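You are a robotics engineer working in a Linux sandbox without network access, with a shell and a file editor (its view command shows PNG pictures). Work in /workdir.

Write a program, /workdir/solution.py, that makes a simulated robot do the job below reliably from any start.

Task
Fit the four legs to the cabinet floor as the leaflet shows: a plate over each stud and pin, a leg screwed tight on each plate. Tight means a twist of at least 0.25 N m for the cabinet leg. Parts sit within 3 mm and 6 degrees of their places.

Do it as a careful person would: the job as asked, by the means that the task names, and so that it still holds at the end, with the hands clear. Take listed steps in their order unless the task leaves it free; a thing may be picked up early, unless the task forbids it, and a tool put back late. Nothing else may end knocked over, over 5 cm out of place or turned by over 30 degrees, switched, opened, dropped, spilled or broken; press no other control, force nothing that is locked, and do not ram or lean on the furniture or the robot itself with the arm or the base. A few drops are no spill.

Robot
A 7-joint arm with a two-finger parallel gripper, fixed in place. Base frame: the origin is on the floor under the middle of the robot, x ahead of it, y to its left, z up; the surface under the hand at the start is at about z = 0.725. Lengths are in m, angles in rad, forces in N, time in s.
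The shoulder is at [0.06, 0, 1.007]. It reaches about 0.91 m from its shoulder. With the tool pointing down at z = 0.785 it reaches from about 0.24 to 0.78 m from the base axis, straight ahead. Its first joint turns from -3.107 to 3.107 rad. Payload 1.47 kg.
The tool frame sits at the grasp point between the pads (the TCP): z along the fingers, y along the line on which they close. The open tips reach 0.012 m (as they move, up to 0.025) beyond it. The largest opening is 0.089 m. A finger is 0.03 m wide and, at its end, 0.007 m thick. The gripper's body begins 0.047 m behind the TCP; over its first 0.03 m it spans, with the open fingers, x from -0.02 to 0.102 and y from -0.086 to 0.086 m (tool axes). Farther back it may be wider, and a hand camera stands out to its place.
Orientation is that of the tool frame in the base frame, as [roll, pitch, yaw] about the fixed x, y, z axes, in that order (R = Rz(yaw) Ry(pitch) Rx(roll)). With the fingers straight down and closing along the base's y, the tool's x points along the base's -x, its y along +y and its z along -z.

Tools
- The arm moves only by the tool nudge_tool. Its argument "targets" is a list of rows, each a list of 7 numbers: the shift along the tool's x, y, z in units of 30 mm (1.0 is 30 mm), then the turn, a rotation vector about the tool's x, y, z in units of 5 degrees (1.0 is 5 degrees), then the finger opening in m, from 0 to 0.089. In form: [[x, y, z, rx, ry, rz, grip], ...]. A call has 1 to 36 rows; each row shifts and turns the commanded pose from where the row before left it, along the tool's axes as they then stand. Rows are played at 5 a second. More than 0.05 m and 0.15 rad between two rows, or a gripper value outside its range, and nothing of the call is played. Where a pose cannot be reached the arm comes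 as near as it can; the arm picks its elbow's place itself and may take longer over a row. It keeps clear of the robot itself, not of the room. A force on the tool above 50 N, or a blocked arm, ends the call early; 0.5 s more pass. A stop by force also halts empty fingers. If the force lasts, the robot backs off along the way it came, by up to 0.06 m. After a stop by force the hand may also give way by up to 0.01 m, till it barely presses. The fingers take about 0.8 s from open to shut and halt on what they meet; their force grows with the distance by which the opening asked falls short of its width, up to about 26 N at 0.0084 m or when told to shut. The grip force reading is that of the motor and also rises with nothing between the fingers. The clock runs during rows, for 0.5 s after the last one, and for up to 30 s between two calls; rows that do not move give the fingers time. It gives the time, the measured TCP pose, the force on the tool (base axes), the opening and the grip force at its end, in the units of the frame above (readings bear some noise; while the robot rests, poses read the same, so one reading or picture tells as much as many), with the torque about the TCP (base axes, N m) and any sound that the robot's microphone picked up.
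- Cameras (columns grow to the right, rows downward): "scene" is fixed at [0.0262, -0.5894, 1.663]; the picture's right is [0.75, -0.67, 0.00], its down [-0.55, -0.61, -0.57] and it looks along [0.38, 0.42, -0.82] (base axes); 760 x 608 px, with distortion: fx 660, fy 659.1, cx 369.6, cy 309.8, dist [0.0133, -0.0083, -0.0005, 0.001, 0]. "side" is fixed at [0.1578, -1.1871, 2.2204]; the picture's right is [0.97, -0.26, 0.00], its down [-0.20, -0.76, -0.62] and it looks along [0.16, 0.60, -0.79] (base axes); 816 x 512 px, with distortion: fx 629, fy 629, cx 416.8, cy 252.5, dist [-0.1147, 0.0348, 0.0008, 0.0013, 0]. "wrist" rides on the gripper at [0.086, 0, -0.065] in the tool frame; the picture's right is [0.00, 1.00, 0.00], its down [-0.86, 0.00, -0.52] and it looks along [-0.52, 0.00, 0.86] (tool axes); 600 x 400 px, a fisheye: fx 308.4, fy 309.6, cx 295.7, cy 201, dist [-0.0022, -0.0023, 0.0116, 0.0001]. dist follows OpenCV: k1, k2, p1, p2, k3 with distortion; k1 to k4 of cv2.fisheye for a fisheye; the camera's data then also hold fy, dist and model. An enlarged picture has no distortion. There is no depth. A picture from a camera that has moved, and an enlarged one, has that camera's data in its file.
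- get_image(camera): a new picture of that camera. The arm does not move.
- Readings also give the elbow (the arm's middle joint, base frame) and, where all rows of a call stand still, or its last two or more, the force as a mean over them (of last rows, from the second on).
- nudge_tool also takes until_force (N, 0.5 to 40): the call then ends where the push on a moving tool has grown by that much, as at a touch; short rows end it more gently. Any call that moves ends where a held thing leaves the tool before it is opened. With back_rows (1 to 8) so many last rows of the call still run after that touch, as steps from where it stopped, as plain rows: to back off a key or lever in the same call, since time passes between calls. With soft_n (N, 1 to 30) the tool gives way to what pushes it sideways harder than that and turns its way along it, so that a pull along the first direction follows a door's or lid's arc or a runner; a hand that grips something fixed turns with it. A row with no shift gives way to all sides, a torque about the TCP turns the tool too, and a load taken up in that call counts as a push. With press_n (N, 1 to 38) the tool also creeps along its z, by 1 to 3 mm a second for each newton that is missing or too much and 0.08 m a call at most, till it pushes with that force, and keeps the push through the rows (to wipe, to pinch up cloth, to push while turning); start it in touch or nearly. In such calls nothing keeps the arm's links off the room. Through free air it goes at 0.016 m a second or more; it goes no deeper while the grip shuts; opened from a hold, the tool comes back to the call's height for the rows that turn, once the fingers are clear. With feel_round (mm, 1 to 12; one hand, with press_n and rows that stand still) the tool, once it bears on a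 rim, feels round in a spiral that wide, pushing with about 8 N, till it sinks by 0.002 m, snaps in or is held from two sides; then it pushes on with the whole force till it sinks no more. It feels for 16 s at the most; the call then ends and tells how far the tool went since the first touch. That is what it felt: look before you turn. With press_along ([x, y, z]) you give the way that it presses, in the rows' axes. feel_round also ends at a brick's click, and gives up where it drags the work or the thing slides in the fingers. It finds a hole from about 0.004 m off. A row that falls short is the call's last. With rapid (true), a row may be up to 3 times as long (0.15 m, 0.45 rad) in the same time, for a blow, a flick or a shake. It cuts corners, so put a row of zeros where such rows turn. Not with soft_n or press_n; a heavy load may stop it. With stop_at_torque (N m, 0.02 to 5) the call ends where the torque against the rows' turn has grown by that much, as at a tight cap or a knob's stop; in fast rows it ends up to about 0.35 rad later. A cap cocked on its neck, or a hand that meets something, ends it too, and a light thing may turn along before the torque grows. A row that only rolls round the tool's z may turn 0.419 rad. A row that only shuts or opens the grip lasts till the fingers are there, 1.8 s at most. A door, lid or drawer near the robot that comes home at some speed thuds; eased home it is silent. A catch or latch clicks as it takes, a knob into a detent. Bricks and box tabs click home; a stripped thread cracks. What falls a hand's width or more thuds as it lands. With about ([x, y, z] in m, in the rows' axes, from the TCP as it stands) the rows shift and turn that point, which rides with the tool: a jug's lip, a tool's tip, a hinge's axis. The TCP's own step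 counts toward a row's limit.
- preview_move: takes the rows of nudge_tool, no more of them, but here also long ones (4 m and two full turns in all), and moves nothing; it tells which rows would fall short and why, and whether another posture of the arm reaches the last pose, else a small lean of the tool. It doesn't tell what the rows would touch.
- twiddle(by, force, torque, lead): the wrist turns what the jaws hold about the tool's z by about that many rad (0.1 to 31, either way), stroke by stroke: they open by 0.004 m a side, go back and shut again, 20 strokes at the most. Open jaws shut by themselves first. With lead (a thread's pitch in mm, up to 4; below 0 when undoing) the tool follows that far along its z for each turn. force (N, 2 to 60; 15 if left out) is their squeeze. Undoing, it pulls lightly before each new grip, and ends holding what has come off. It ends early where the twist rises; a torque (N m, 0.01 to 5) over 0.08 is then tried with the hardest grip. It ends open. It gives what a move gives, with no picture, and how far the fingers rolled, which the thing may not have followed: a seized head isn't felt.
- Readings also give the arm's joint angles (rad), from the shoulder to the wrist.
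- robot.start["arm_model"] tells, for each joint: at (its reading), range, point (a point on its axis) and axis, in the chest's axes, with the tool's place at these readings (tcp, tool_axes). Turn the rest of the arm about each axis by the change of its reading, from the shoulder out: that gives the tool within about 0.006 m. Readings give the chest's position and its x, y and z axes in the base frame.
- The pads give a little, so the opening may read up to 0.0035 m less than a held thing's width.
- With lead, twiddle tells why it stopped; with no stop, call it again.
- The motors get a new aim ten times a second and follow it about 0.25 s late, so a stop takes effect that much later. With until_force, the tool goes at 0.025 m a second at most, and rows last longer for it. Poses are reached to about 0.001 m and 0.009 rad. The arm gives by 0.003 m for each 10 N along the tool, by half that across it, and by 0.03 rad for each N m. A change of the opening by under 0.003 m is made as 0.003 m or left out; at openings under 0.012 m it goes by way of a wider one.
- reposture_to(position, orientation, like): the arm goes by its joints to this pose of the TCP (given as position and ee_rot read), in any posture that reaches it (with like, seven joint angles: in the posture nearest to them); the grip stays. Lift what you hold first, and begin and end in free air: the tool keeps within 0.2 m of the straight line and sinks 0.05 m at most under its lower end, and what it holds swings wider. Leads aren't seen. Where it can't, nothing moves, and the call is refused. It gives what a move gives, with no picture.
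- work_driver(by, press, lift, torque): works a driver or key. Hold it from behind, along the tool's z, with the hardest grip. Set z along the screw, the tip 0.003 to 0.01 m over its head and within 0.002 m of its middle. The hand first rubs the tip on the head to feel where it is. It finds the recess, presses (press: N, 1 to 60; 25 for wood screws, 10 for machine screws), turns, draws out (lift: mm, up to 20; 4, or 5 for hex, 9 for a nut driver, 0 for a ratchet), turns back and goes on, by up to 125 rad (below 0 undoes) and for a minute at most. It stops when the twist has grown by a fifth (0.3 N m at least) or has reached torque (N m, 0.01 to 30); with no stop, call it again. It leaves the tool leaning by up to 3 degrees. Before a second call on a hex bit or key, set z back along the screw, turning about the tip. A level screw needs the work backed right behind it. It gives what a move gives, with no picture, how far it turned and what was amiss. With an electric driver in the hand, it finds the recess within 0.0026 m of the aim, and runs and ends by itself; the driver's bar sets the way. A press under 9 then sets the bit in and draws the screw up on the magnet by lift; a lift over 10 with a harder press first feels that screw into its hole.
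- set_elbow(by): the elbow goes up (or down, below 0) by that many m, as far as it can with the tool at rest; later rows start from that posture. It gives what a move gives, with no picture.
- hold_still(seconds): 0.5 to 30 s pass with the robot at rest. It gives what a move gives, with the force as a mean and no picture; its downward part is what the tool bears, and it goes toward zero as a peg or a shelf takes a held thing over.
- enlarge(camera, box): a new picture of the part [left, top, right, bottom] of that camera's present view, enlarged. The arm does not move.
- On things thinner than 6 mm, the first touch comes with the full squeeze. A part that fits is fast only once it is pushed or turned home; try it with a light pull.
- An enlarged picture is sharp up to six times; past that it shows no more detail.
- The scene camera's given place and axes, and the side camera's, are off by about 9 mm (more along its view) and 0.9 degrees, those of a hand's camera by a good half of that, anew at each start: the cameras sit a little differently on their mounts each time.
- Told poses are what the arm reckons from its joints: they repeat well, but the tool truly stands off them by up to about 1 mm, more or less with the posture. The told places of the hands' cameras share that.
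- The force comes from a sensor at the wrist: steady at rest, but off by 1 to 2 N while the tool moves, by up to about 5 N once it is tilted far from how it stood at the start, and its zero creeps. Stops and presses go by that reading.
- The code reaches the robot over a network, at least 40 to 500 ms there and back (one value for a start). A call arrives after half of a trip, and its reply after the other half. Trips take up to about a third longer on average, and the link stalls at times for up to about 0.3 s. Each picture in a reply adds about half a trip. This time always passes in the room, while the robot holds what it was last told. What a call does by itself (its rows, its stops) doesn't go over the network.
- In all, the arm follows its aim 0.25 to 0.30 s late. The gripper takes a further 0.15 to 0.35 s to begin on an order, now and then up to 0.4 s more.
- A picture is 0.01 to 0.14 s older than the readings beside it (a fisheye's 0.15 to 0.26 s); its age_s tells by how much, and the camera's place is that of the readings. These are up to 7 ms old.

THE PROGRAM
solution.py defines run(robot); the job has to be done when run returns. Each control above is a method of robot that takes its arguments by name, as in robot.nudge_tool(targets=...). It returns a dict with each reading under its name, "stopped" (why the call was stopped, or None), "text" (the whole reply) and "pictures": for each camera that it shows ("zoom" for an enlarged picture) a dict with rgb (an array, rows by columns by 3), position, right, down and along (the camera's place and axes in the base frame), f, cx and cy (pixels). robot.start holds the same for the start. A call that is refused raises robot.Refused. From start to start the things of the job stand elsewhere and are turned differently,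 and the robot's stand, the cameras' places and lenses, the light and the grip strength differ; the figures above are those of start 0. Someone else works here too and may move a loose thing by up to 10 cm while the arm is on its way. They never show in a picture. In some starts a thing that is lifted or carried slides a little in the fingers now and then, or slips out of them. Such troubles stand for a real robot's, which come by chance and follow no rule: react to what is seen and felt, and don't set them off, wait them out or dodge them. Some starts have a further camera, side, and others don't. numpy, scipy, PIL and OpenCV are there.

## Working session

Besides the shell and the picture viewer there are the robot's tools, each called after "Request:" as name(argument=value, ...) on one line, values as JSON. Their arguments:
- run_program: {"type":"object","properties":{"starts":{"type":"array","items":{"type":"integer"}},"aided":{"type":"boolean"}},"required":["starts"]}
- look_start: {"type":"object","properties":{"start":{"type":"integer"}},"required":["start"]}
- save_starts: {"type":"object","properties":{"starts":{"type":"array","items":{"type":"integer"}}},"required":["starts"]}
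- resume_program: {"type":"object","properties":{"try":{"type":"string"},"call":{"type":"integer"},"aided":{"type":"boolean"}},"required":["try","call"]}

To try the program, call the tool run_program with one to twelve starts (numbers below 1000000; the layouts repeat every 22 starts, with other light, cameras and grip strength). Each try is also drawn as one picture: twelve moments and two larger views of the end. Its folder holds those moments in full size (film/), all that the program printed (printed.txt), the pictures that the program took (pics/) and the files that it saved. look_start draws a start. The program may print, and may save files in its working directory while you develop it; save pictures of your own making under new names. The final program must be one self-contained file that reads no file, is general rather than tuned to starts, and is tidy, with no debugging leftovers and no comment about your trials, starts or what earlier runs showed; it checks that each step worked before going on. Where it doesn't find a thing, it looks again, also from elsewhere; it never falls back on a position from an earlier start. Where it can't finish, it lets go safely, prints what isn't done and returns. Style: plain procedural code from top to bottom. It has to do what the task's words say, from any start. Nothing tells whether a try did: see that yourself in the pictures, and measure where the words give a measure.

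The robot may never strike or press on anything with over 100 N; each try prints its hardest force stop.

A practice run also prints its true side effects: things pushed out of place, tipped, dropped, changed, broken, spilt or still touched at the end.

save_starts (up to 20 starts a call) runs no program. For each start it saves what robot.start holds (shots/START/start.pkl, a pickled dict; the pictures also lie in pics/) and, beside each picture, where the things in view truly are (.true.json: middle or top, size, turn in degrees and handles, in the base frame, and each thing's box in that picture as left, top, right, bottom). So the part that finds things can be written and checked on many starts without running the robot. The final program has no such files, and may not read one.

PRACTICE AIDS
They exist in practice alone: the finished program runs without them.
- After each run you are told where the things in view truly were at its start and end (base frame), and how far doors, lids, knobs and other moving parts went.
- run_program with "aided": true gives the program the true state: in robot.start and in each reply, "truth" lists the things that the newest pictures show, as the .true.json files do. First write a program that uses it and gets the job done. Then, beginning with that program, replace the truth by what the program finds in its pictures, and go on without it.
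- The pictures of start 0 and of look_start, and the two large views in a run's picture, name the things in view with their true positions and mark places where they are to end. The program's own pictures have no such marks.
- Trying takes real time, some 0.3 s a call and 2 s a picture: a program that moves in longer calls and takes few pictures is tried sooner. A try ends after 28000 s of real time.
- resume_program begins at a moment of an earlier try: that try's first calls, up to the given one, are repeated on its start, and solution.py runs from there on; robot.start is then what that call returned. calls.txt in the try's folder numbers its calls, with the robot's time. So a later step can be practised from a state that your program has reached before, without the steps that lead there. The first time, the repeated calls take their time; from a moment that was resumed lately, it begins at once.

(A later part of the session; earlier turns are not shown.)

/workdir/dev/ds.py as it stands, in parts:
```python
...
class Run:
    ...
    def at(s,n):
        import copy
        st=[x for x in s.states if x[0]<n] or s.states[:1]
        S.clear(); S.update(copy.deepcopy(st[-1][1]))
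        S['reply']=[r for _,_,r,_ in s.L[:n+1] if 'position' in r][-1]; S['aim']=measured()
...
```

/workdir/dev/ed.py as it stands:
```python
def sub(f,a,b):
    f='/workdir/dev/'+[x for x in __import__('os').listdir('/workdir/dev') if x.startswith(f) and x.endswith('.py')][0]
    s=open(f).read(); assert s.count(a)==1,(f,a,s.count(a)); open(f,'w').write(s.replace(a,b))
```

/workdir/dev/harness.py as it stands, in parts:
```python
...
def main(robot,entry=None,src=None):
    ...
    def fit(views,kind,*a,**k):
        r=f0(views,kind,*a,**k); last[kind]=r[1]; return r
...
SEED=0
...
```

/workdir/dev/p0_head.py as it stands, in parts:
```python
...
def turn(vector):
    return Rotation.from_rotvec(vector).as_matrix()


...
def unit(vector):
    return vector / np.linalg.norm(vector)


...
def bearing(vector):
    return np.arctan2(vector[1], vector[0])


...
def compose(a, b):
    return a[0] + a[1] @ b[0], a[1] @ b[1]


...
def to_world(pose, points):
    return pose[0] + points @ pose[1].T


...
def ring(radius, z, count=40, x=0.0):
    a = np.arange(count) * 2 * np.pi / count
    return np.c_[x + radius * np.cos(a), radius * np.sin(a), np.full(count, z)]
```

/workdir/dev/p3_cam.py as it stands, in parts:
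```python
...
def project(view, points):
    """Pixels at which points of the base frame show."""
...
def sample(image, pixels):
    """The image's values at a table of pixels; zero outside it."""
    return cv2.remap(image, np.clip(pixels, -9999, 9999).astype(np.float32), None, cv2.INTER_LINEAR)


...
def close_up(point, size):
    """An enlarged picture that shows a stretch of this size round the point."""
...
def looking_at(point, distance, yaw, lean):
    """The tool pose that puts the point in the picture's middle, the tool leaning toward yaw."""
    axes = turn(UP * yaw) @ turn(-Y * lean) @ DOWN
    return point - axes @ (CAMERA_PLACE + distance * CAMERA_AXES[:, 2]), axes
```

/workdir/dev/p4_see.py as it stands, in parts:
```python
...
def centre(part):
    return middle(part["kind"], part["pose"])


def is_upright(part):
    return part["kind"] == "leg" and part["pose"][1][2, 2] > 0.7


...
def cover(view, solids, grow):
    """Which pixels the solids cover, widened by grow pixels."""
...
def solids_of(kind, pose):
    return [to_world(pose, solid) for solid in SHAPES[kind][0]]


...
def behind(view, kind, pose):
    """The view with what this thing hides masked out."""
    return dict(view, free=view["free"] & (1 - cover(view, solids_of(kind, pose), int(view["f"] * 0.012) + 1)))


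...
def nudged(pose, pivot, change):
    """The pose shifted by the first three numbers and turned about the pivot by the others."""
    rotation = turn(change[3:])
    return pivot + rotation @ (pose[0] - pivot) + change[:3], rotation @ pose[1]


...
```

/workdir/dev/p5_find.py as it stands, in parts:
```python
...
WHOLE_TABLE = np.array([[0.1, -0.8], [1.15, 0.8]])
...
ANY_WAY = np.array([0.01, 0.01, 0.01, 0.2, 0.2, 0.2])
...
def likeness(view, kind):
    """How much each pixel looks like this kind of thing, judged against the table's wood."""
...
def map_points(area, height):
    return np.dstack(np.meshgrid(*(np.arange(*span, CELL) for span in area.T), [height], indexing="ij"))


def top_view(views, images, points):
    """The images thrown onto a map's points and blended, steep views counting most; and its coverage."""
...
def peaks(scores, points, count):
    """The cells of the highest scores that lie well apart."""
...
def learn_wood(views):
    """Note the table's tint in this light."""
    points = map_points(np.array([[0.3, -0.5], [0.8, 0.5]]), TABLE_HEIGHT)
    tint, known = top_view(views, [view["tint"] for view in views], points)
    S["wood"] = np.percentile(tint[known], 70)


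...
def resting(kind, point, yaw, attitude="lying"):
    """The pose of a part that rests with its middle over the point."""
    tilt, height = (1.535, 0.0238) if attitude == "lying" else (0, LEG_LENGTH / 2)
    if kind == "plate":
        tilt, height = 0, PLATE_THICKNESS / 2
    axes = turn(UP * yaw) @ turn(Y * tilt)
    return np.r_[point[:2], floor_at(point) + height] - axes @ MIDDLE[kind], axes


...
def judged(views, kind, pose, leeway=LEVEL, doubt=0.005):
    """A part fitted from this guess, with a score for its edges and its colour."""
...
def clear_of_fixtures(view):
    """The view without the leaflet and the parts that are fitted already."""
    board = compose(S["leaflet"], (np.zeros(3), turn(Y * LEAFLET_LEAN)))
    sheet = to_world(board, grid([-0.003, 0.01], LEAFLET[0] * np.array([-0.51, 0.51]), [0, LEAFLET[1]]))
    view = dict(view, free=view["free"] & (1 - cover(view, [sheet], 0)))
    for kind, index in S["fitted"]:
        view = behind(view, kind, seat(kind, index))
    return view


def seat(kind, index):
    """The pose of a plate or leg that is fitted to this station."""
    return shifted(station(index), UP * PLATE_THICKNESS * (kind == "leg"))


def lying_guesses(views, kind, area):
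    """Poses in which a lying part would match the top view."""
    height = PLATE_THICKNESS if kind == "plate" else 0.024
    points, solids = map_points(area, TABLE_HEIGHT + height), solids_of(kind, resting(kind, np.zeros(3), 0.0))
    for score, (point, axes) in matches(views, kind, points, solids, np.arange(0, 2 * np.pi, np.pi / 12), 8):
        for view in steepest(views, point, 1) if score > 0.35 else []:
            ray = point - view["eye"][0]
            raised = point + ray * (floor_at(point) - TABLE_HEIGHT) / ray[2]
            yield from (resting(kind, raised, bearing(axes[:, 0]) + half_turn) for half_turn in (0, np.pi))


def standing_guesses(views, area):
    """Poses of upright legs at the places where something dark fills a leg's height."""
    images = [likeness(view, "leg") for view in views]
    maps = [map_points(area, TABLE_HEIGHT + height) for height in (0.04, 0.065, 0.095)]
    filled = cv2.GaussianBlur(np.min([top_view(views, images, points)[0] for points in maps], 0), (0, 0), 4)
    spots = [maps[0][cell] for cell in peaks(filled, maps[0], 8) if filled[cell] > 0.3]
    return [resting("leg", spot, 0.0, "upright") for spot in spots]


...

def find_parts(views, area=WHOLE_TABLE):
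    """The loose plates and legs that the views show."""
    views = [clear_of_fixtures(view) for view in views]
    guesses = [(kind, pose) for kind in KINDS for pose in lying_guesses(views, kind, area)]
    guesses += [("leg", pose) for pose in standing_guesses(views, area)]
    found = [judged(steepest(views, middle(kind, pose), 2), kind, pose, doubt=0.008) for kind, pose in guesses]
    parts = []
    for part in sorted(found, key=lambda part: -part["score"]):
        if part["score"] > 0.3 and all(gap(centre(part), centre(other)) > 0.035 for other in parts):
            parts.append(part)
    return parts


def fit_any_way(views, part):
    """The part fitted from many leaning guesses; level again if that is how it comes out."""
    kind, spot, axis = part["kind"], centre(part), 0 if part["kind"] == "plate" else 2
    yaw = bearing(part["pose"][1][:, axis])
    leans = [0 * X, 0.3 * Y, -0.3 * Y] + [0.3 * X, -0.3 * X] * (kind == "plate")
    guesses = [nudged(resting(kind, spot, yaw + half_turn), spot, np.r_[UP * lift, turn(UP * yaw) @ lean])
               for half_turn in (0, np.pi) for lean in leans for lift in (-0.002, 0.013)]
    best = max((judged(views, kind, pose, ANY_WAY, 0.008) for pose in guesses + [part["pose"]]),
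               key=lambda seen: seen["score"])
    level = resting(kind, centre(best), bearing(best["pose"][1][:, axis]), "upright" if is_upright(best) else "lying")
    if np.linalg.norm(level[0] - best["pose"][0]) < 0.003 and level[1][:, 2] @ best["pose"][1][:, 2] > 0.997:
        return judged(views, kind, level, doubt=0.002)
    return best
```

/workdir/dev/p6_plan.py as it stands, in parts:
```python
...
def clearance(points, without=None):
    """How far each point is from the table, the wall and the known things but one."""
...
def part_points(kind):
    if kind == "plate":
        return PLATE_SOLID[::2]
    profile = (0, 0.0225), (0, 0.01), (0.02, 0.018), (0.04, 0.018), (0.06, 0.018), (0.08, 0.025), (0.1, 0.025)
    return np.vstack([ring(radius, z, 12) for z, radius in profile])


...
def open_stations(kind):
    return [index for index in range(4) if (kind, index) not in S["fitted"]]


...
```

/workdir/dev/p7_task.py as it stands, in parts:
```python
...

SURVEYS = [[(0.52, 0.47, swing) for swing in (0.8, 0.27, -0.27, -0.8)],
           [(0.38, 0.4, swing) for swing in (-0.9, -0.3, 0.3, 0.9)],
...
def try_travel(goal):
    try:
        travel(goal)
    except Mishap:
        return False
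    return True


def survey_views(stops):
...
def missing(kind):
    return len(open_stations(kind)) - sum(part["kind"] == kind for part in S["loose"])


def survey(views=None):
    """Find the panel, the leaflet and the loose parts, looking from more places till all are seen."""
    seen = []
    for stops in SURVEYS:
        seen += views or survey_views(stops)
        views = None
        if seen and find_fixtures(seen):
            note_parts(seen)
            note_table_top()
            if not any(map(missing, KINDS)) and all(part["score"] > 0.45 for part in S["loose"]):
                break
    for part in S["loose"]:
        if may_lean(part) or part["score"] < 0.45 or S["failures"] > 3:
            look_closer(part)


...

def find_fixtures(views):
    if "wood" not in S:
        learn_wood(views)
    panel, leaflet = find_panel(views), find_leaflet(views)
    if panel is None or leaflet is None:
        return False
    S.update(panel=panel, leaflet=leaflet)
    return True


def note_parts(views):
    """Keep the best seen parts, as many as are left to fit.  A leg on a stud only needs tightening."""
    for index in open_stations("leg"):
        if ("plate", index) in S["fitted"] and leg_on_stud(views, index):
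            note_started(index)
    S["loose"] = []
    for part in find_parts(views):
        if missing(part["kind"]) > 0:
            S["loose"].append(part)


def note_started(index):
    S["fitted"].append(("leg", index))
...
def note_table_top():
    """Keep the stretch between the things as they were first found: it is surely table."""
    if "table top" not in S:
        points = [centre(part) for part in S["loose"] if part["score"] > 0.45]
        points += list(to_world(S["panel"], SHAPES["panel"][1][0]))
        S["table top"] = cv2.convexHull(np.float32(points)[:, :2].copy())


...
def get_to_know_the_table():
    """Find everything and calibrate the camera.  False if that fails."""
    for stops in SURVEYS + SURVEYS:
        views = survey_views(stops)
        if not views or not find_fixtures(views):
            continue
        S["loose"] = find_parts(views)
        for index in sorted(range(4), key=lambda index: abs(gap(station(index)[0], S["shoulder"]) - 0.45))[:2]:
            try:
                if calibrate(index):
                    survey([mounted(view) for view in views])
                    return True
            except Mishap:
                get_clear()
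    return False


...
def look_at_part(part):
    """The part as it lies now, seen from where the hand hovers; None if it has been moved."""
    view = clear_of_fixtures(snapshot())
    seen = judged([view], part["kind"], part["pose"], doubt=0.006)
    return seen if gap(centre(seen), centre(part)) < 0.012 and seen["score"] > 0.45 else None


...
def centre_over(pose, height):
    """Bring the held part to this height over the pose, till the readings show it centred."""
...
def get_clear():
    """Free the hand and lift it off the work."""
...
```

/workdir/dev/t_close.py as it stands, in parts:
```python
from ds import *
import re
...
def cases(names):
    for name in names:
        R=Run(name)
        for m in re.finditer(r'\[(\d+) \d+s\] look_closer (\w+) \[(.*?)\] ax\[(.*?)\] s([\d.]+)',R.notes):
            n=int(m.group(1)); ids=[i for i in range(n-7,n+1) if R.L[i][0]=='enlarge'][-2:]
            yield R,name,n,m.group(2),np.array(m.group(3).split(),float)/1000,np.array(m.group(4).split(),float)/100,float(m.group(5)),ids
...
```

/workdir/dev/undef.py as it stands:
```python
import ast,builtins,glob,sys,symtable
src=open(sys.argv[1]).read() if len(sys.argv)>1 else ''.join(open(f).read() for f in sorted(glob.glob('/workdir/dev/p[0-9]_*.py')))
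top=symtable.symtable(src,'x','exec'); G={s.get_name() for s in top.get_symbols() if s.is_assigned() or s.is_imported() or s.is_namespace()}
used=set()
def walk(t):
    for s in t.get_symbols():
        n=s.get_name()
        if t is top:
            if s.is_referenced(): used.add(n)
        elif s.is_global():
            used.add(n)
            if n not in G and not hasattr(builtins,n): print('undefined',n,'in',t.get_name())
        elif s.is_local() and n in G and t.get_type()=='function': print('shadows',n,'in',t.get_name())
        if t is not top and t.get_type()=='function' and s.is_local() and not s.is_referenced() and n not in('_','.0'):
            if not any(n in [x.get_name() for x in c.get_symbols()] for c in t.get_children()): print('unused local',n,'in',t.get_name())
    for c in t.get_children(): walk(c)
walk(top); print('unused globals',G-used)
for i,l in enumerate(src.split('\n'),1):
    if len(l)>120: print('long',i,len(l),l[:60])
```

```bash
cd /workdir/dev && cat > e3.py <<'EOF'
from ed import sub
sub('p5','''    """The view without the leaflet and the parts that are fitted already."""''','''    """The view without the leaflet and the fitted parts that might be taken for loose ones."""''')
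sub('p5','''    for kind, index in S["fitted"]:
        view = behind(view, kind, seat(kind, index))
    return view
''','''    for kind, index in S["fitted"]:
        if open_stations(kind):
            view = behind(view, kind, seat(kind, index))
    return view
''')
sub('p5','''    guesses = [(kind, pose) for kind in KINDS for pose in lying_guesses(views, kind, area)]
''','''    guesses = [(kind, pose) for kind in filter(open_stations, KINDS) for pose in lying_guesses(views, kind)]
''')
sub('p5','def find_parts(views, area=WHOLE_TABLE):','def find_parts(views):')
sub('p5','for pose in standing_guesses(views, area)]','for pose in standing_guesses(views)]')
sub('p5','def standing_guesses(views, area):','def standing_guesses(views):')
sub('p5','maps = [map_points(area, TABLE_HEIGHT + height)','maps = [map_points(WHOLE_TABLE, TABLE_HEIGHT + height)')
sub('p5','def lying_guesses(views, kind, area):','def lying_guesses(views, kind):')
sub('p5','''    points, solids = map_points(area, TABLE_HEIGHT + height), solids_of(kind, resting(kind, np.zeros(3), 0.0))
''','''    points = map_points(WHOLE_TABLE, TABLE_HEIGHT + height)
    solids = solids_of(kind, resting(kind, np.zeros(3), 0.0))
''')
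s=open('p5_find.py').read(); s=s[:s.index('def fit_any_way')]+'''def stray_part(views, kind):
    """A guess at the strongest patch of this kind's colour that no known part accounts for, or None."""
    images = []
    for view in map(clear_of_fixtures, views):
        for part in S["loose"]:
            view = behind(view, part["kind"], part["pose"])
        images.append(likeness(view, kind) * view["free"])
    corners = S["table top"][:, 0]
    points = map_points(np.array([corners.min(0) - 0.03, corners.max(0) + 0.03]), TABLE_HEIGHT + 0.035)
    image = cv2.GaussianBlur(top_view(views, images, points)[0], (0, 0), 7)
    cell = peaks(image, points, 1)[0]
    return dict(kind=kind, pose=resting(kind, points[cell], 0.0), score=0.0) if image[cell] > 0.25 else None


def patch_middle(views, kind, spot):
    """The point near the spot that lies in the middle of a patch of this kind's colour in each view."""
    def misfit(point):
        return np.r_[np.ravel([project(view, point) for view in views]) - pixels, 30 * (point - spot)]

    ball = 0.06 * Rotation.create_group("I").apply(unit(np.array([1.0, 2.0, 3.0])))
    for _ in range(3):
        patches = [cv2.moments(likeness(view, kind) ** 2 * (cover(view, [spot + ball], 0) & view["free"]))
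                   for view in views]
        if min(patch["m00"] for patch in patches) > 100:
            pixels = [patch[moment] / patch["m00"] for patch in patches for moment in ("m10", "m01")]
            spot = least_squares(misfit, spot, x_scale=0.01).x
    return spot


def free_guesses(views, kind, spot):
    """Of all attitudes about the spot, those whose outlines best follow the coloured patch's border."""
    attitudes = Rotation.random(4000, random_state=0).as_matrix()
    points = spot + (part_points(kind) - MIDDLE[kind]) @ attitudes.transpose(0, 2, 1)
    ways = ring(1, 0, 16)[:, :2]
    scores = -9.0 * (points[..., 2].min(1) < TABLE_HEIGHT - 0.01)
    for view in views:
        step = 0.003 * view["f"] / np.linalg.norm(spot - view["eye"][0])
        image = cv2.GaussianBlur(np.where(view["free"], likeness(view, kind), np.float32(0.5)), (0, 0), step)
        pixels = project(view, points)
        border = np.take_along_axis(pixels, (pixels @ ways.T).argmax(1)[..., None], 1)
        scores += (sample(image, border - step * ways) - sample(image, border + step * ways)).mean(1)
    return [(spot - axes @ MIDDLE[kind], axes) for axes in attitudes[np.argsort(-scores)[:12]]]


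def leaning_guesses(kind, spot, yaw):
    """Poses of a part that lies either way along yaw and leans a little."""
    leans = [0 * X, 0.3 * Y, -0.3 * Y] + [0.3 * X, -0.3 * X] * (kind == "plate")
    return [nudged(resting(kind, spot, yaw + half_turn), spot, np.r_[UP * lift, turn(UP * yaw) @ lean])
            for half_turn in (0, np.pi) for lean in leans for lift in (-0.002, 0.013)]


def fit_any_way(views, part):
    """The part fitted at any attitude; level again if that is how it comes out."""
    def best_of(guesses):
        return max((judged(views, kind, pose, ANY_WAY, 0.008) for pose in guesses), key=lambda seen: seen["score"])

    kind, axis = part["kind"], 0 if part["kind"] == "plate" else 2
    best = best_of([part["pose"]] + free_guesses(views, kind, patch_middle(views, kind, centre(part))))
    best = best_of([best["pose"]] + leaning_guesses(kind, centre(best), bearing(best["pose"][1][:, axis])))
    if kind == "plate" and best["pose"][1][2, 2] < 0:
        best["pose"] = compose(best["pose"], (UP * PLATE_THICKNESS, DOWN))
    level = resting(kind, centre(best), bearing(best["pose"][1][:, axis]), "upright" if is_upright(best) else "lying")
    if np.linalg.norm(level[0] - best["pose"][0]) < 0.003 and level[1][:, 2] @ best["pose"][1][:, 2] > 0.997:
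        return judged(views, kind, level, doubt=0.002)
    return best
'''
open('p5_find.py','w').write(s)
sub('p5','''    scores = -9.0 * (points[..., 2].min(1) < TABLE_HEIGHT - 0.01)
''','''    scores = -9.0 * (points[..., 2].min(1) < TABLE_HEIGHT - 0.01)
''')
sub('p5','''    attitudes = Rotation.random(4000, random_state=0).as_matrix()
''','''    attitudes = Rotation.from_quat(np.random.default_rng(0).normal(size=(4000, 4))).as_matrix()
    if kind == "plate":
        attitudes[attitudes[:, 2, 2] < 0] @= DOWN
''')
sub('p5','''    if kind == "plate":
        attitudes[attitudes[:, 2, 2] < 0] @= DOWN
''','''    attitudes = attitudes[(attitudes[:, 2, 2] > 0) | (kind == "leg")]
''')
sub('p5','size=(4000, 4)','size=(6000, 4)')
sub('p5','''    if kind == "plate" and best["pose"][1][2, 2] < 0:
        best["pose"] = compose(best["pose"], (UP * PLATE_THICKNESS, DOWN))
''','')
s=open('p7_task.py').read(); a=s.index('def survey(views=None)'); b=s.index('def find_fixtures')
s=s[:a]+'''def survey(views=()):
    """Find the panel, the leaflet and the loose parts, looking from more places till all are seen."""
    views = list(views)
    for stops in SURVEYS[bool(views) - 1:] if False else SURVEYS:
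        pass
'''*0+'''def survey(first_views=None):
    """Find the panel, the leaflet and the loose parts, looking from more places till all are seen."""
    views = []
    for stops in SURVEYS:
        views += first_views if first_views and not views else survey_views(stops)
        if views and find_fixtures(views):
            note_parts(views)
            note_table_top()
            if not any(map(missing, KINDS)) and all(part["score"] > WELL_SEEN for part in S["loose"]):
                break
    for part in S["loose"]:
        if may_lean(part) or part["score"] < WELL_SEEN or S["failures"] > 3:
            look_closer(part)
    S["loose"] = [part for part in S["loose"] if part["score"] > 0]
    for kind in filter(missing, KINDS if views else ()):
        part = stray_part(views, kind)
        if part and look_closer(part):
            S["loose"].append(part)


def may_lean(part):
    """Whether the part is so near to something else that it may be propped up on it."""
    points = to_world(part["pose"], part_points(part["kind"]))
    points = np.vstack([points, (points + centre(part)) / 2])
    return clearance(points + 0.008 * UP, part).min() < 0.005


def look_closer(part):
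    """Take two close-ups of a part and note how it lies.  False if they don't show it.

    A part that was only poorly seen before then loses its score.
    """
    spot, views = centre(part), []
    for distance, yaw, lean in (0.24, 0, 0.3), (0.24, 0, 0.85), (0.3, 0.8, 0.9), (0.3, -0.8, 0.9), (0.3, 0, 0.545):
        if len(views) < 2 and try_travel(looking_at(spot, distance, bearing(spot - S["shoulder"]) + yaw, lean)):
            views.append(clear_of_fixtures(close_up(spot, 0.2)))
    if len(views) < 2:
        return False
    seen = fit_any_way(views, part)
    if seen["score"] > 0.33:
        part.update(seen)
    elif part["score"] < WELL_SEEN:
        part["score"] = 0.0
    return seen["score"] > 0.33


'''+s[b:]
s=s.replace('''if part["score"] > 0.45]''','''if part["score"] > WELL_SEEN]''').replace('''and seen["score"] > 0.45 else None''','''and seen["score"] > WELL_SEEN else None''')
s=s.replace('''SURVEYS = [[''','''WELL_SEEN = 0.45
SURVEYS = [[''').replace('swing','azimuth')
open('p7_task.py','w').write(s)
sub('p5','''    for view in map(clear_of_fixtures, views):''','''    for view in map(clear_of_fixtures, views):''')
EOF
python e3.py && python undef.py | grep -v "unused local"; sed -i 's/wrap(.look_closer.,lambda r,p:f"{part(p)}/wrap("look_closer",lambda r,p:f"{part(p)} {r}/' harness.py; grep -n look_closer harness.py
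export OMP_NUM_THREADS=1 OPENBLAS_NUM_THREADS=1; cat > t_close3.py <<'EOF'
from ds import *
from t_close import cases
import t_close; 
seen=set()
for R,name,n,kind,spot,ax,s,ids in cases(sys.argv[1:]):
    key=(name,kind,tuple((spot/0.02).round()))
    if key in seen or len(ids)<2: continue
    seen.add(key); R.at(n); S['loose']=[]; V=[clear_of_fixtures(R.view(i)) for i in ids]
    T=[t for t in (R.L[ids[-1]][2].get('truth') or []) if kind in t['name'].split()[-1]]
    t=min(T,key=lambda t:gap(t['centre'],spot)); tc=np.array(t['centre']); t0=time.time(); k=0 if kind=='plate' else 2
    b=fit_any_way(V,dict(kind=kind,pose=resting(kind,spot+np.array([0.015,-0.015,0.01]),0.0)))
    print(name[-2:],n,kind[0],t['tilt'],((centre(b)-tc)*1000).round(),round(np.degrees(np.arccos(min(1,ax@b['pose'][1][:,k])))),round(np.degrees(np.arccos(b['pose'][1][2,2]))),round(b['score'],2),f'{time.time()-t0:.0f}s',end=' | ',flush=True)
EOF
sed -i 's/^from ds import \*$/from ds import */' t_close.py
python t_close3.py 013_start13 013_start14 013_start16 013_start17 > /tmp/a.txt & python t_close3.py 016_start18 016_start24 016_start27 016_start31 014_start15 > /tmp/b.txt; wait; cat /tmp/a.txt /tmp/b.txt | sed 's/  */ /g; s/\. / /g; s/\.\]/]/g'
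```

```text
shadows azimuth in postures
shadows azimuth in survey_views
unused globals {'run'}
35:    wrap("look_closer",lambda r,p:f"{part(p)} {r} z{p['pose'][1][:,2]*100}")
13 107 p 15 [ 0 -0 -0] 0 14 0.63 2s | 13 401 l 100 [ 1 -0 -1] 0 101 0.66 3s | 14 123 p 0 [-1 -2 0] 0 0 0.45 2s | 14 208 l 88 [-0 -1 -0] 1 88 0.69 3s | 14 213 p 0 [-0 -1 0] 1 0 0.48 2s | 14 280 p 0 [ 0 -2 0] 0 0 0.46 2s | 14 286 l 87 [-1 -2 1] 0 88 0.43 3s | 14 290 l 88 [-1 -1 -0] 1 88 0.46 3s | 14 298 l 88 [-0 -3 -0] 3 88 0.18 3s | 14 327 l 88 [-1 -0 -0] 2 88 0.44 3s | 14 364 l 87 [-1 -1 1] 2 88 0.53 4s | 14 564 l 88 [-1 -1 -0] 0 88 0.37 3s | 16 74 p 15 [0 0 2] 1 15 0.48 3s | 16 151 p 21 [-1 -1 -1] 0 20 0.7 3s | 16 354 l 99 [-1 -0 0] 0 98 0.67 5s | 17 50 p 0 [-0 0 -0] 2 0 0.63 3s | 17 309 l 87 [ 0 -0 1] 2 88 0.66 4s | 18 257 l 88 [ 1 -1 -0] 2 88 0.63 4s | 18 262 l 88 [-0 -0 -0] 2 88 0.57 4s | 18 266 l 88 [ 0 1 -0] 1 88 0.64 4s | 18 270 l 88 [-0 1 -0] 1 88 0.69 4s | 18 277 p 14 [ 1 -0 0] 1 14 0.61 3s | 24 74 p 0 [-1 -1 0] 0 0 0.62 3s | 24 233 p 21 [-0 -1 -2] 4 11 0.35 2s | 24 393 l 107 [-1 0 1] 2 106 0.58 3s | 27 453 l 107 [ 1 -0 -0] 0 107 0.5 3s | 31 126 p 0 [-1 -1 -0] 17 0 0.18 2s | 31 293 p 12 [-1 -1 -0] 1 11 0.65 2s | 31 610 l 87 [-0 -1 1] 0 88 0.45 3s | 15 73 p 28 [ 1 1 -1] 1 29 0.62 2s | 15 128 p 15 [1 2 1] 0 15 0.65 2s | 15 371 l 88 [ -8 -535 34] 170 84 0.12 3s | 15 442 l 0 [ 52 -768 -50] 32 117 0.11 3s | 15 530 l 0 [ 0 1 -0] 0 0 0.42 3s | 15 535 l 0 [-0 -0 2] 178 178 0.36 3s | 
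```

```bash
cd /workdir/dev && cat > e4.py <<'EOF'
from ed import sub
sub('p5','''    def best_of(guesses):
        return max((judged(views, kind, pose, ANY_WAY, 0.008) for pose in guesses), key=lambda seen: seen["score"])

    kind, axis = part["kind"], 0 if part["kind"] == "plate" else 2
    best = best_of([part["pose"]] + free_guesses(views, kind, patch_middle(views, kind, centre(part))))
    best = best_of([best["pose"]] + leaning_guesses(kind, centre(best), bearing(best["pose"][1][:, axis])))
''','''    def improved(best, guesses, doubt):
        fits = [judged(views, kind, pose, ANY_WAY, doubt) for pose in guesses]
        return max([best] + fits, key=lambda seen: seen["score"])

    kind, axis = part["kind"], 0 if part["kind"] == "plate" else 2
    guesses = [part["pose"]] + free_guesses(views, kind, patch_middle(views, kind, centre(part)))
    best = improved(dict(part, score=0.0), guesses, 0.008)
    best = improved(best, leaning_guesses(kind, centre(best), bearing(best["pose"][1][:, axis])), 0.008)
    best = improved(best, [best["pose"]], 0.003)
''')
sub('p5','''    """Poses of a part that lies either way along yaw and leans a little."""
    leans = [0 * X, 0.3 * Y, -0.3 * Y] + [0.3 * X, -0.3 * X] * (kind == "plate")
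    return [nudged(resting(kind, spot, yaw + half_turn), spot, np.r_[UP * lift, turn(UP * yaw) @ lean])
            for half_turn in (0, np.pi) for lean in leans for lift in (-0.002, 0.013)]
''','''    """Poses of a part that lies either way along yaw and leans a little, or that stands upright."""
    leans = [0 * X, 0.3 * Y, -0.3 * Y] + [0.3 * X, -0.3 * X] * (kind == "plate")
    lying = [nudged(resting(kind, spot, yaw + half_turn), spot, np.r_[UP * lift, turn(UP * yaw) @ lean])
             for half_turn in (0, np.pi) for lean in leans for lift in (-0.002, 0.013)]
    return lying + [resting(kind, spot, yaw, "upright")] * (kind == "leg")
''')
s=open('p7_task.py').read(); a=s.index('def survey(first_views'); b=s.index('    for part in S["loose"]:\n        if may_lean')
s=s[:a]+'''def survey(views):
    """Find everything in the views; look from more places, then closer, till all parts are made out."""
    further = SURVEYS[1:]
    while not note_things(views) and further:
        views = views + survey_views(further.pop(0))
'''+s[b:]
open('p7_task.py','w').write(s)
sub('p7','''    if "wood" not in S:
        learn_wood(views)
    panel, leaflet''','''    if not views:
        return False
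    if "wood" not in S:
        learn_wood(views)
    panel, leaflet''')
sub('p7','''def note_parts(views):
    """Keep the best seen parts, as many as are left to fit.  A leg on a stud only needs tightening."""
    for index''','''def note_things(views):
    """Keep the best seen parts, as many as are left to fit.  True if all of them are well seen.

    A leg that stands on a stud only needs tightening.
    """
    if not find_fixtures(views):
        return False
    for index''')
sub('p7','''        if missing(part["kind"]) > 0:
            S["loose"].append(part)
''','''        if missing(part["kind"]) > 0:
            S["loose"].append(part)
    note_table_top()
    return not any(map(missing, KINDS)) and all(part["score"] > WELL_SEEN for part in S["loose"])
''')
sub('p7','''        if not views or not find_fixtures(views):
            continue''','''        if not find_fixtures(views):
            continue''')
sub('p7','''                get_clear()
                survey()''','''                get_clear()
                survey(survey_views(SURVEYS[0]))''')
EOF
python e4.py && python undef.py | grep -v "unused local"; sed -n 1,125p p7_task.py
cat >> harness.py <<'EOF'


def stud_drops(kind,n):
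    """entry that lets go of parts of one kind on the way in over the stud, n times, and ends when that kind is fitted"""
    def entry(g,robot):
        S=g['S']; rng=np.random.default_rng(int(abs(robot.start['position'][0]*1e4+robot.start['position'][1]*1e5))+SEED); left=[n]; centre_over=g['centre_over']; todo=g['left_to_do']
        def centre2(pose,height):
            if S['held']['kind']!=kind or left[0]<=0 or rng.random()<0.15: return centre_over(pose,height)
            left[0]-=1; g['move'](g['shifted'](S['aim'],rng.uniform(0.002,0.03)*g['heading'](rng.uniform(0,7))+rng.uniform(0,0.008)*g['UP']))
            S['held']=None; g['set_grip'](0.08); S['grip']=0; g['play']([S['aim']]*3); S['failures']=-1; raise g['Mishap']('practice drop')
        g['centre_over']=centre2
        if kind=='plate': g['left_to_do']=lambda:[x for x in todo() if 'plate' in x]
        else: g['left_to_do']=lambda:todo() if left[0]>0 or S['failures'] or len(S['loose'])!=len(g['open_stations']('leg')) else []
        g['run'](robot)
    return entry
EOF
cat > ../solution.py <<'EOF'
import sys; sys.path.insert(0,'/workdir/dev')
import harness
harness.SEED=1
def run(robot): harness.main(robot,harness.stud_drops('plate',8))
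EOF
```

```text
shadows azimuth in postures
shadows azimuth in survey_views
unused globals {'run'}

# ---------------------------------------------------------------- looking round

WELL_SEEN = 0.45
SURVEYS = [[(0.52, 0.47, azimuth) for azimuth in (0.8, 0.27, -0.27, -0.8)],
           [(0.38, 0.4, azimuth) for azimuth in (-0.9, -0.3, 0.3, 0.9)],
           [(0.68, 0.42, azimuth) for azimuth in (0.75, 0.45, -0.45, -0.75)]]


def try_travel(goal):
    try:
        travel(goal)
    except Mishap:
        return False
    return True


def survey_views(stops):
    views = []
    for reach, distance, azimuth in stops:
        spot = np.r_[S["shoulder"][:2], TABLE_HEIGHT] + reach * heading(azimuth)
        if try_travel(looking_at(spot, distance, azimuth, 0.545)):
            views.append(snapshot())
    return views


def missing(kind):
    return len(open_stations(kind)) - sum(part["kind"] == kind for part in S["loose"])


def survey(views):
    """Find everything in the views; look from more places, then closer, till all parts are made out."""
    further = SURVEYS[1:]
    while not note_things(views) and further:
        views = views + survey_views(further.pop(0))
    for part in S["loose"]:
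        if may_lean(part) or part["score"] < WELL_SEEN or S["failures"] > 3:
            look_closer(part)
    S["loose"] = [part for part in S["loose"] if part["score"] > 0]
    for kind in filter(missing, KINDS if views else ()):
        part = stray_part(views, kind)
        if part and look_closer(part):
            S["loose"].append(part)


def may_lean(part):
    """Whether the part is so near to something else that it may be propped up on it."""
    points = to_world(part["pose"], part_points(part["kind"]))
    points = np.vstack([points, (points + centre(part)) / 2])
    return clearance(points + 0.008 * UP, part).min() < 0.005


def look_closer(part):
    """Take two close-ups of a part and note how it lies.  False if they don't show it.

    A part that was only poorly seen before then loses its score.
    """
    spot, views = centre(part), []
    for distance, yaw, lean in (0.24, 0, 0.3), (0.24, 0, 0.85), (0.3, 0.8, 0.9), (0.3, -0.8, 0.9), (0.3, 0, 0.545):
        if len(views) < 2 and try_travel(looking_at(spot, distance, bearing(spot - S["shoulder"]) + yaw, lean)):
            views.append(clear_of_fixtures(close_up(spot, 0.2)))
    if len(views) < 2:
        return False
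    seen = fit_any_way(views, part)
    if seen["score"] > 0.33:
        part.update(seen)
    elif part["score"] < WELL_SEEN:
        part["score"] = 0.0
    return seen["score"] > 0.33


def find_fixtures(views):
    if not views:
        return False
    if "wood" not in S:
        learn_wood(views)
    panel, leaflet = find_panel(views), find_leaflet(views)
    if panel is None or leaflet is None:
        return False
    S.update(panel=panel, leaflet=leaflet)
    return True


def note_things(views):
    """Keep the best seen parts, as many as are left to fit.  True if all of them are well seen.

    A leg that stands on a stud only needs tightening.
    """
    if not find_fixtures(views):
        return False
    for index in open_stations("leg"):
        if ("plate", index) in S["fitted"] and leg_on_stud(views, index):
            note_started(index)
    S["loose"] = []
    for part in find_parts(views):
        if missing(part["kind"]) > 0:
            S["loose"].append(part)
    note_table_top()
    return not any(map(missing, KINDS)) and all(part["score"] > WELL_SEEN for part in S["loose"])


def note_started(index):
    S["fitted"].append(("leg", index))
    S["slack"].append(index)


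def note_table_top():
    """Keep the stretch between the things as they were first found: it is surely table."""
    if "table top" not in S:
        points = [centre(part) for part in S["loose"] if part["score"] > WELL_SEEN]
        points += list(to_world(S["panel"], SHAPES["panel"][1][0]))
        S["table top"] = cv2.convexHull(np.float32(points)[:, :2].copy())


def see_station(view, guess, reach):
    """The bare stud and pin near the guess; None if they aren't there."""
    pose, found = fit([view], "station", slide_to_edges(view, "station", guess, reach),
                      LEVEL * (1, 1, 1, 1, 1, 0.25) + 0.5 * reach * np.r_[UP, 0, 0, 0] * (not S["mount"].any()), 0.001)
    return pose if found > 0.45 else None


def calibrate(index):
    """Look at one stud and pin from several sides to learn how the camera sits on the hand."""
    guess = station(index)
    outward = bearing(guess[0] - S["shoulder"])
```

Request:
run_program(starts=[40,23,25,26], aided=true)

```text
start 40: the program ran to its end; ended at 2945 s after 1205 calls; force stops 0; side effects: none; picture: runs/017_start40/film.png
truly, at the start (base frame, m): cabinet floor panel middle [0.516, 0.122, 0.747], turned -89.0 degrees; leg plate middle [0.716, 0.462, 0.731], turned -10.0 degrees; leg plate middle [0.555, 0.431, 0.731], turned 82.0 degrees; leg plate middle [0.351, -0.234, 0.731], turned 46.0 degrees; leg plate middle [0.739, -0.183, 0.731], turned -67.0 degrees; cabinet leg middle [0.425, 0.536, 0.749], turned 84.0 degrees; cabinet leg middle [0.474, -0.388, 0.749], turned -10.0 degrees; cabinet leg middle [0.467, -0.243, 0.749], turned -50.0 degrees; cabinet leg middle [0.56, 0.612, 0.749], turned 76.0 degrees
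truly, at the end (base frame, m): cabinet floor panel middle [0.513, 0.121, 0.747], turned -90.0 degrees; leg plate middle [0.442, 0.327, 0.749], turned 90.0 degrees; leg plate middle [0.586, 0.327, 0.749], turned 90.0 degrees; leg plate middle [0.454, -0.084, 0.766], turned -89.0 degrees; leg plate middle [0.586, -0.085, 0.749], turned -90.0 degrees; cabinet leg middle [0.425, 0.536, 0.749], turned 84.0 degrees; cabinet leg middle [0.474, -0.388, 0.749], turned -10.0 degrees; cabinet leg middle [0.711, -0.118, 0.748], turned 82.0 degrees; cabinet leg middle [0.56, 0.612, 0.749], turned 76.0 degrees
[29] Trouble: a plate slipped out of the fingers.
[77] Trouble: practice drop.
[121] Trouble: practice drop.
[170] Trouble: practice drop.
[234] Trouble: practice drop.
[301] Trouble: practice drop.
[348] Trouble: practice drop.
[397] Trouble: practice drop.
[441] Trouble: a plate slipped out of the fingers.
[511] Trouble: practice drop.
[606] Trouble: no plate can be seen and taken.
[652] Trouble: no plate can be seen and taken.
[687] Trouble: no plate can be seen and taken.
[722] Trouble: no plate can be seen and taken.
[776] Trouble: no plate can be seen and taken.
[828] Trouble: no plate can be seen and taken.
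[883] Trouble: no plate can be seen and taken.
[935] Trouble: no plate can be seen and taken.
[988] Trouble: no plate can be seen and taken.
[1041] Trouble: no plate can be seen and taken.
[1096] Trouble: no plate can be seen and taken.
[1150] Trouble: no plate can be seen and taken.
[1203] Trouble: no plate can be seen and taken.
[1205] Not done: corner 4 has no plate.

start 23: the program ran to its end; ended at 2852 s after 1080 calls; force stops 0; side effects: none; picture: runs/017_start23/film.png
truly, at the start (base frame, m): cabinet floor panel middle [0.504, -0.025, 0.747], turned -91.0 degrees; leg plate middle [0.571, 0.29, 0.731], turned 96.0 degrees; leg plate middle [0.48, 0.277, 0.731], turned 7.0 degrees; leg plate middle [0.393, -0.335, 0.731], turned 108.0 degrees; leg plate middle [0.629, -0.402, 0.731], turned -38.0 degrees; cabinet leg middle [0.697, 0.403, 0.749], turned 49.0 degrees; cabinet leg middle [0.393, -0.492, 0.749], turned 121.0 degrees; cabinet leg middle [0.762, -0.405, 0.749], turned 123.0 degrees; cabinet leg middle [0.391, 0.337, 0.749], turned -123.0 degrees; leaflet middle [0.804, 0.099, 0.858], turned -103.0 degrees
truly, at the end (base frame, m): cabinet floor panel middle [0.491, -0.022, 0.747], turned -88.0 degrees; leg plate middle [0.632, 0.191, 0.731], turned 66.0 degrees; leg plate middle [0.556, 0.186, 0.749], turned 92.0 degrees; leg plate middle [0.571, -0.224, 0.749], turned -88.0 degrees; leg plate middle [0.427, -0.23, 0.749], turned -88.0 degrees; cabinet leg middle [0.697, 0.403, 0.749], turned 49.0 degrees; cabinet leg middle [0.393, -0.492, 0.749], turned 121.0 degrees; cabinet leg middle [0.762, -0.405, 0.749], turned 123.0 degrees; cabinet leg middle [0.391, 0.337, 0.749], turned -123.0 degrees
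[41] Trouble: practice drop.
[62] Trouble: a plate isn't where it was.
[79] Trouble: a plate isn't where it was.
[97] Trouble: a plate isn't where it was.
[127] Trouble: practice drop.
[152] Trouble: the fingers missed the plate.
[178] Trouble: a plate slipped out of the fingers.
[227] Trouble: practice drop.
[270] Trouble: practice drop.
[311] Trouble: practice drop.
[360] Trouble: practice drop.
[382] Trouble: a plate slipped out of the fingers.
[413] Trouble: practice drop.
[447] Trouble: practice drop.
[494] Trouble: a plate isn't where it was.
[533] Trouble: a plate isn't where it was.
[573] Trouble: a plate isn't where it was.
[647] Trouble: a plate isn't where it was.
[721] Trouble: no plate can be seen and taken.
[745] Trouble: the fingers missed the plate.
[760] Trouble: no plate can be seen and taken.
[776] Trouble: no plate can be seen and taken.
[809] Trouble: no plate can be seen and taken.
[845] Trouble: no plate can be seen and taken.
[879] Trouble: no plate can be seen and taken.
[912] Trouble: no plate can be seen and taken.
[944] Trouble: no plate can be seen and taken.
[977] Trouble: no plate can be seen and taken.
[1011] Trouble: no plate can be seen and taken.
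[1043] Trouble: no plate can be seen and taken.
[1078] Trouble: no plate can be seen and taken.
[1080] Not done: corner 1 has no plate.

start 25: the program ran to its end; ended at 1148 s after 537 calls; force stops 0; side effects: none; picture: runs/017_start25/film.png
truly, at the start (base frame, m): cabinet floor panel middle [0.487, -0.021, 0.747], turned -82.0 degrees; leg plate middle [0.7, 0.252, 0.731], turned 170.0 degrees; leg plate middle [0.429, 0.281, 0.731], turned -176.0 degrees; leg plate middle [0.385, -0.399, 0.731], turned 30.0 degrees; leg plate middle [0.575, -0.346, 0.731], turned -159.0 degrees; cabinet leg middle [0.433, 0.414, 0.749], turned 89.0 degrees; cabinet leg middle [0.555, -0.5, 0.749], turned -51.0 degrees; cabinet leg middle [0.729, -0.354, 0.749], turned 167.0 degrees; cabinet leg middle [0.57, 0.398, 0.749], turned 93.0 degrees
truly, at the end (base frame, m): cabinet floor panel middle [0.487, -0.021, 0.747], turned -82.0 degrees; leg plate middle [0.529, 0.192, 0.749], turned 98.0 degrees; leg plate middle [0.387, 0.173, 0.749], turned 98.0 degrees; leg plate middle [0.444, -0.235, 0.749], turned -82.0 degrees; leg plate middle [0.587, -0.215, 0.749], turned -82.0 degrees; cabinet leg middle [0.433, 0.414, 0.749], turned 89.0 degrees; cabinet leg middle [0.555, -0.5, 0.749], turned -51.0 degrees; cabinet leg middle [0.729, -0.354, 0.749], turned 167.0 degrees; cabinet leg middle [0.57, 0.398, 0.749], turned 93.0 degrees; leaflet middle [0.784, -0.038, 0.858], turned -83.0 degrees
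[37] Trouble: practice drop.
[78] Trouble: practice drop.
[117] Trouble: the plate met something above the table.
[149] Trouble: practice drop.
[199] Trouble: practice drop.
[242] Trouble: practice drop.
[270] Trouble: practice drop.
[326] Trouble: practice drop.
[381] Trouble: practice drop.
[501] Trouble: a plate slipped out of the fingers.
[537] All four legs are fitted and tight.

start 26: the program ran to its end; ended at 819 s after 407 calls; force stops 0; side effects: none; picture: runs/017_start26/film.png
truly, at the start (base frame, m): cabinet floor panel middle [0.499, -0.014, 0.747], turned -92.0 degrees; leg plate middle [0.756, 0.158, 0.731], turned 9.0 degrees; leg plate middle [0.475, 0.429, 0.731], turned 156.0 degrees; leg plate middle [0.389, -0.328, 0.731], turned 61.0 degrees; leg plate middle [0.501, -0.35, 0.731], turned -172.0 degrees; cabinet leg middle [0.495, 0.296, 0.749], turned -163.0 degrees; cabinet leg middle [0.465, -0.462, 0.749], turned 107.0 degrees; cabinet leg middle [0.7, -0.466, 0.749], turned 159.0 degrees; cabinet leg middle [0.603, 0.342, 0.749], turned -84.0 degrees
truly, at the end (base frame, m): cabinet floor panel middle [0.498, -0.013, 0.747], turned -92.0 degrees; leg plate middle [0.578, 0.19, 0.749], turned 88.0 degrees; leg plate middle [0.434, 0.194, 0.749], turned 88.0 degrees; leg plate middle [0.42, -0.216, 0.749], turned -92.0 degrees; leg plate middle [0.564, -0.221, 0.749], turned -92.0 degrees; cabinet leg middle [0.495, 0.296, 0.749], turned -163.0 degrees; cabinet leg middle [0.465, -0.462, 0.749], turned 107.0 degrees; cabinet leg middle [0.7, -0.466, 0.749], turned 159.0 degrees; cabinet leg middle [0.603, 0.342, 0.749], turned -84.0 degrees
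[58] Trouble: practice drop.
[99] Trouble: practice drop.
[141] Trouble: practice drop.
[183] Trouble: practice drop.
[210] Trouble: practice drop.
[242] Trouble: practice drop.
[287] Trouble: practice drop.
[319] Trouble: practice drop.
[407] All four legs are fitted and tight.
```

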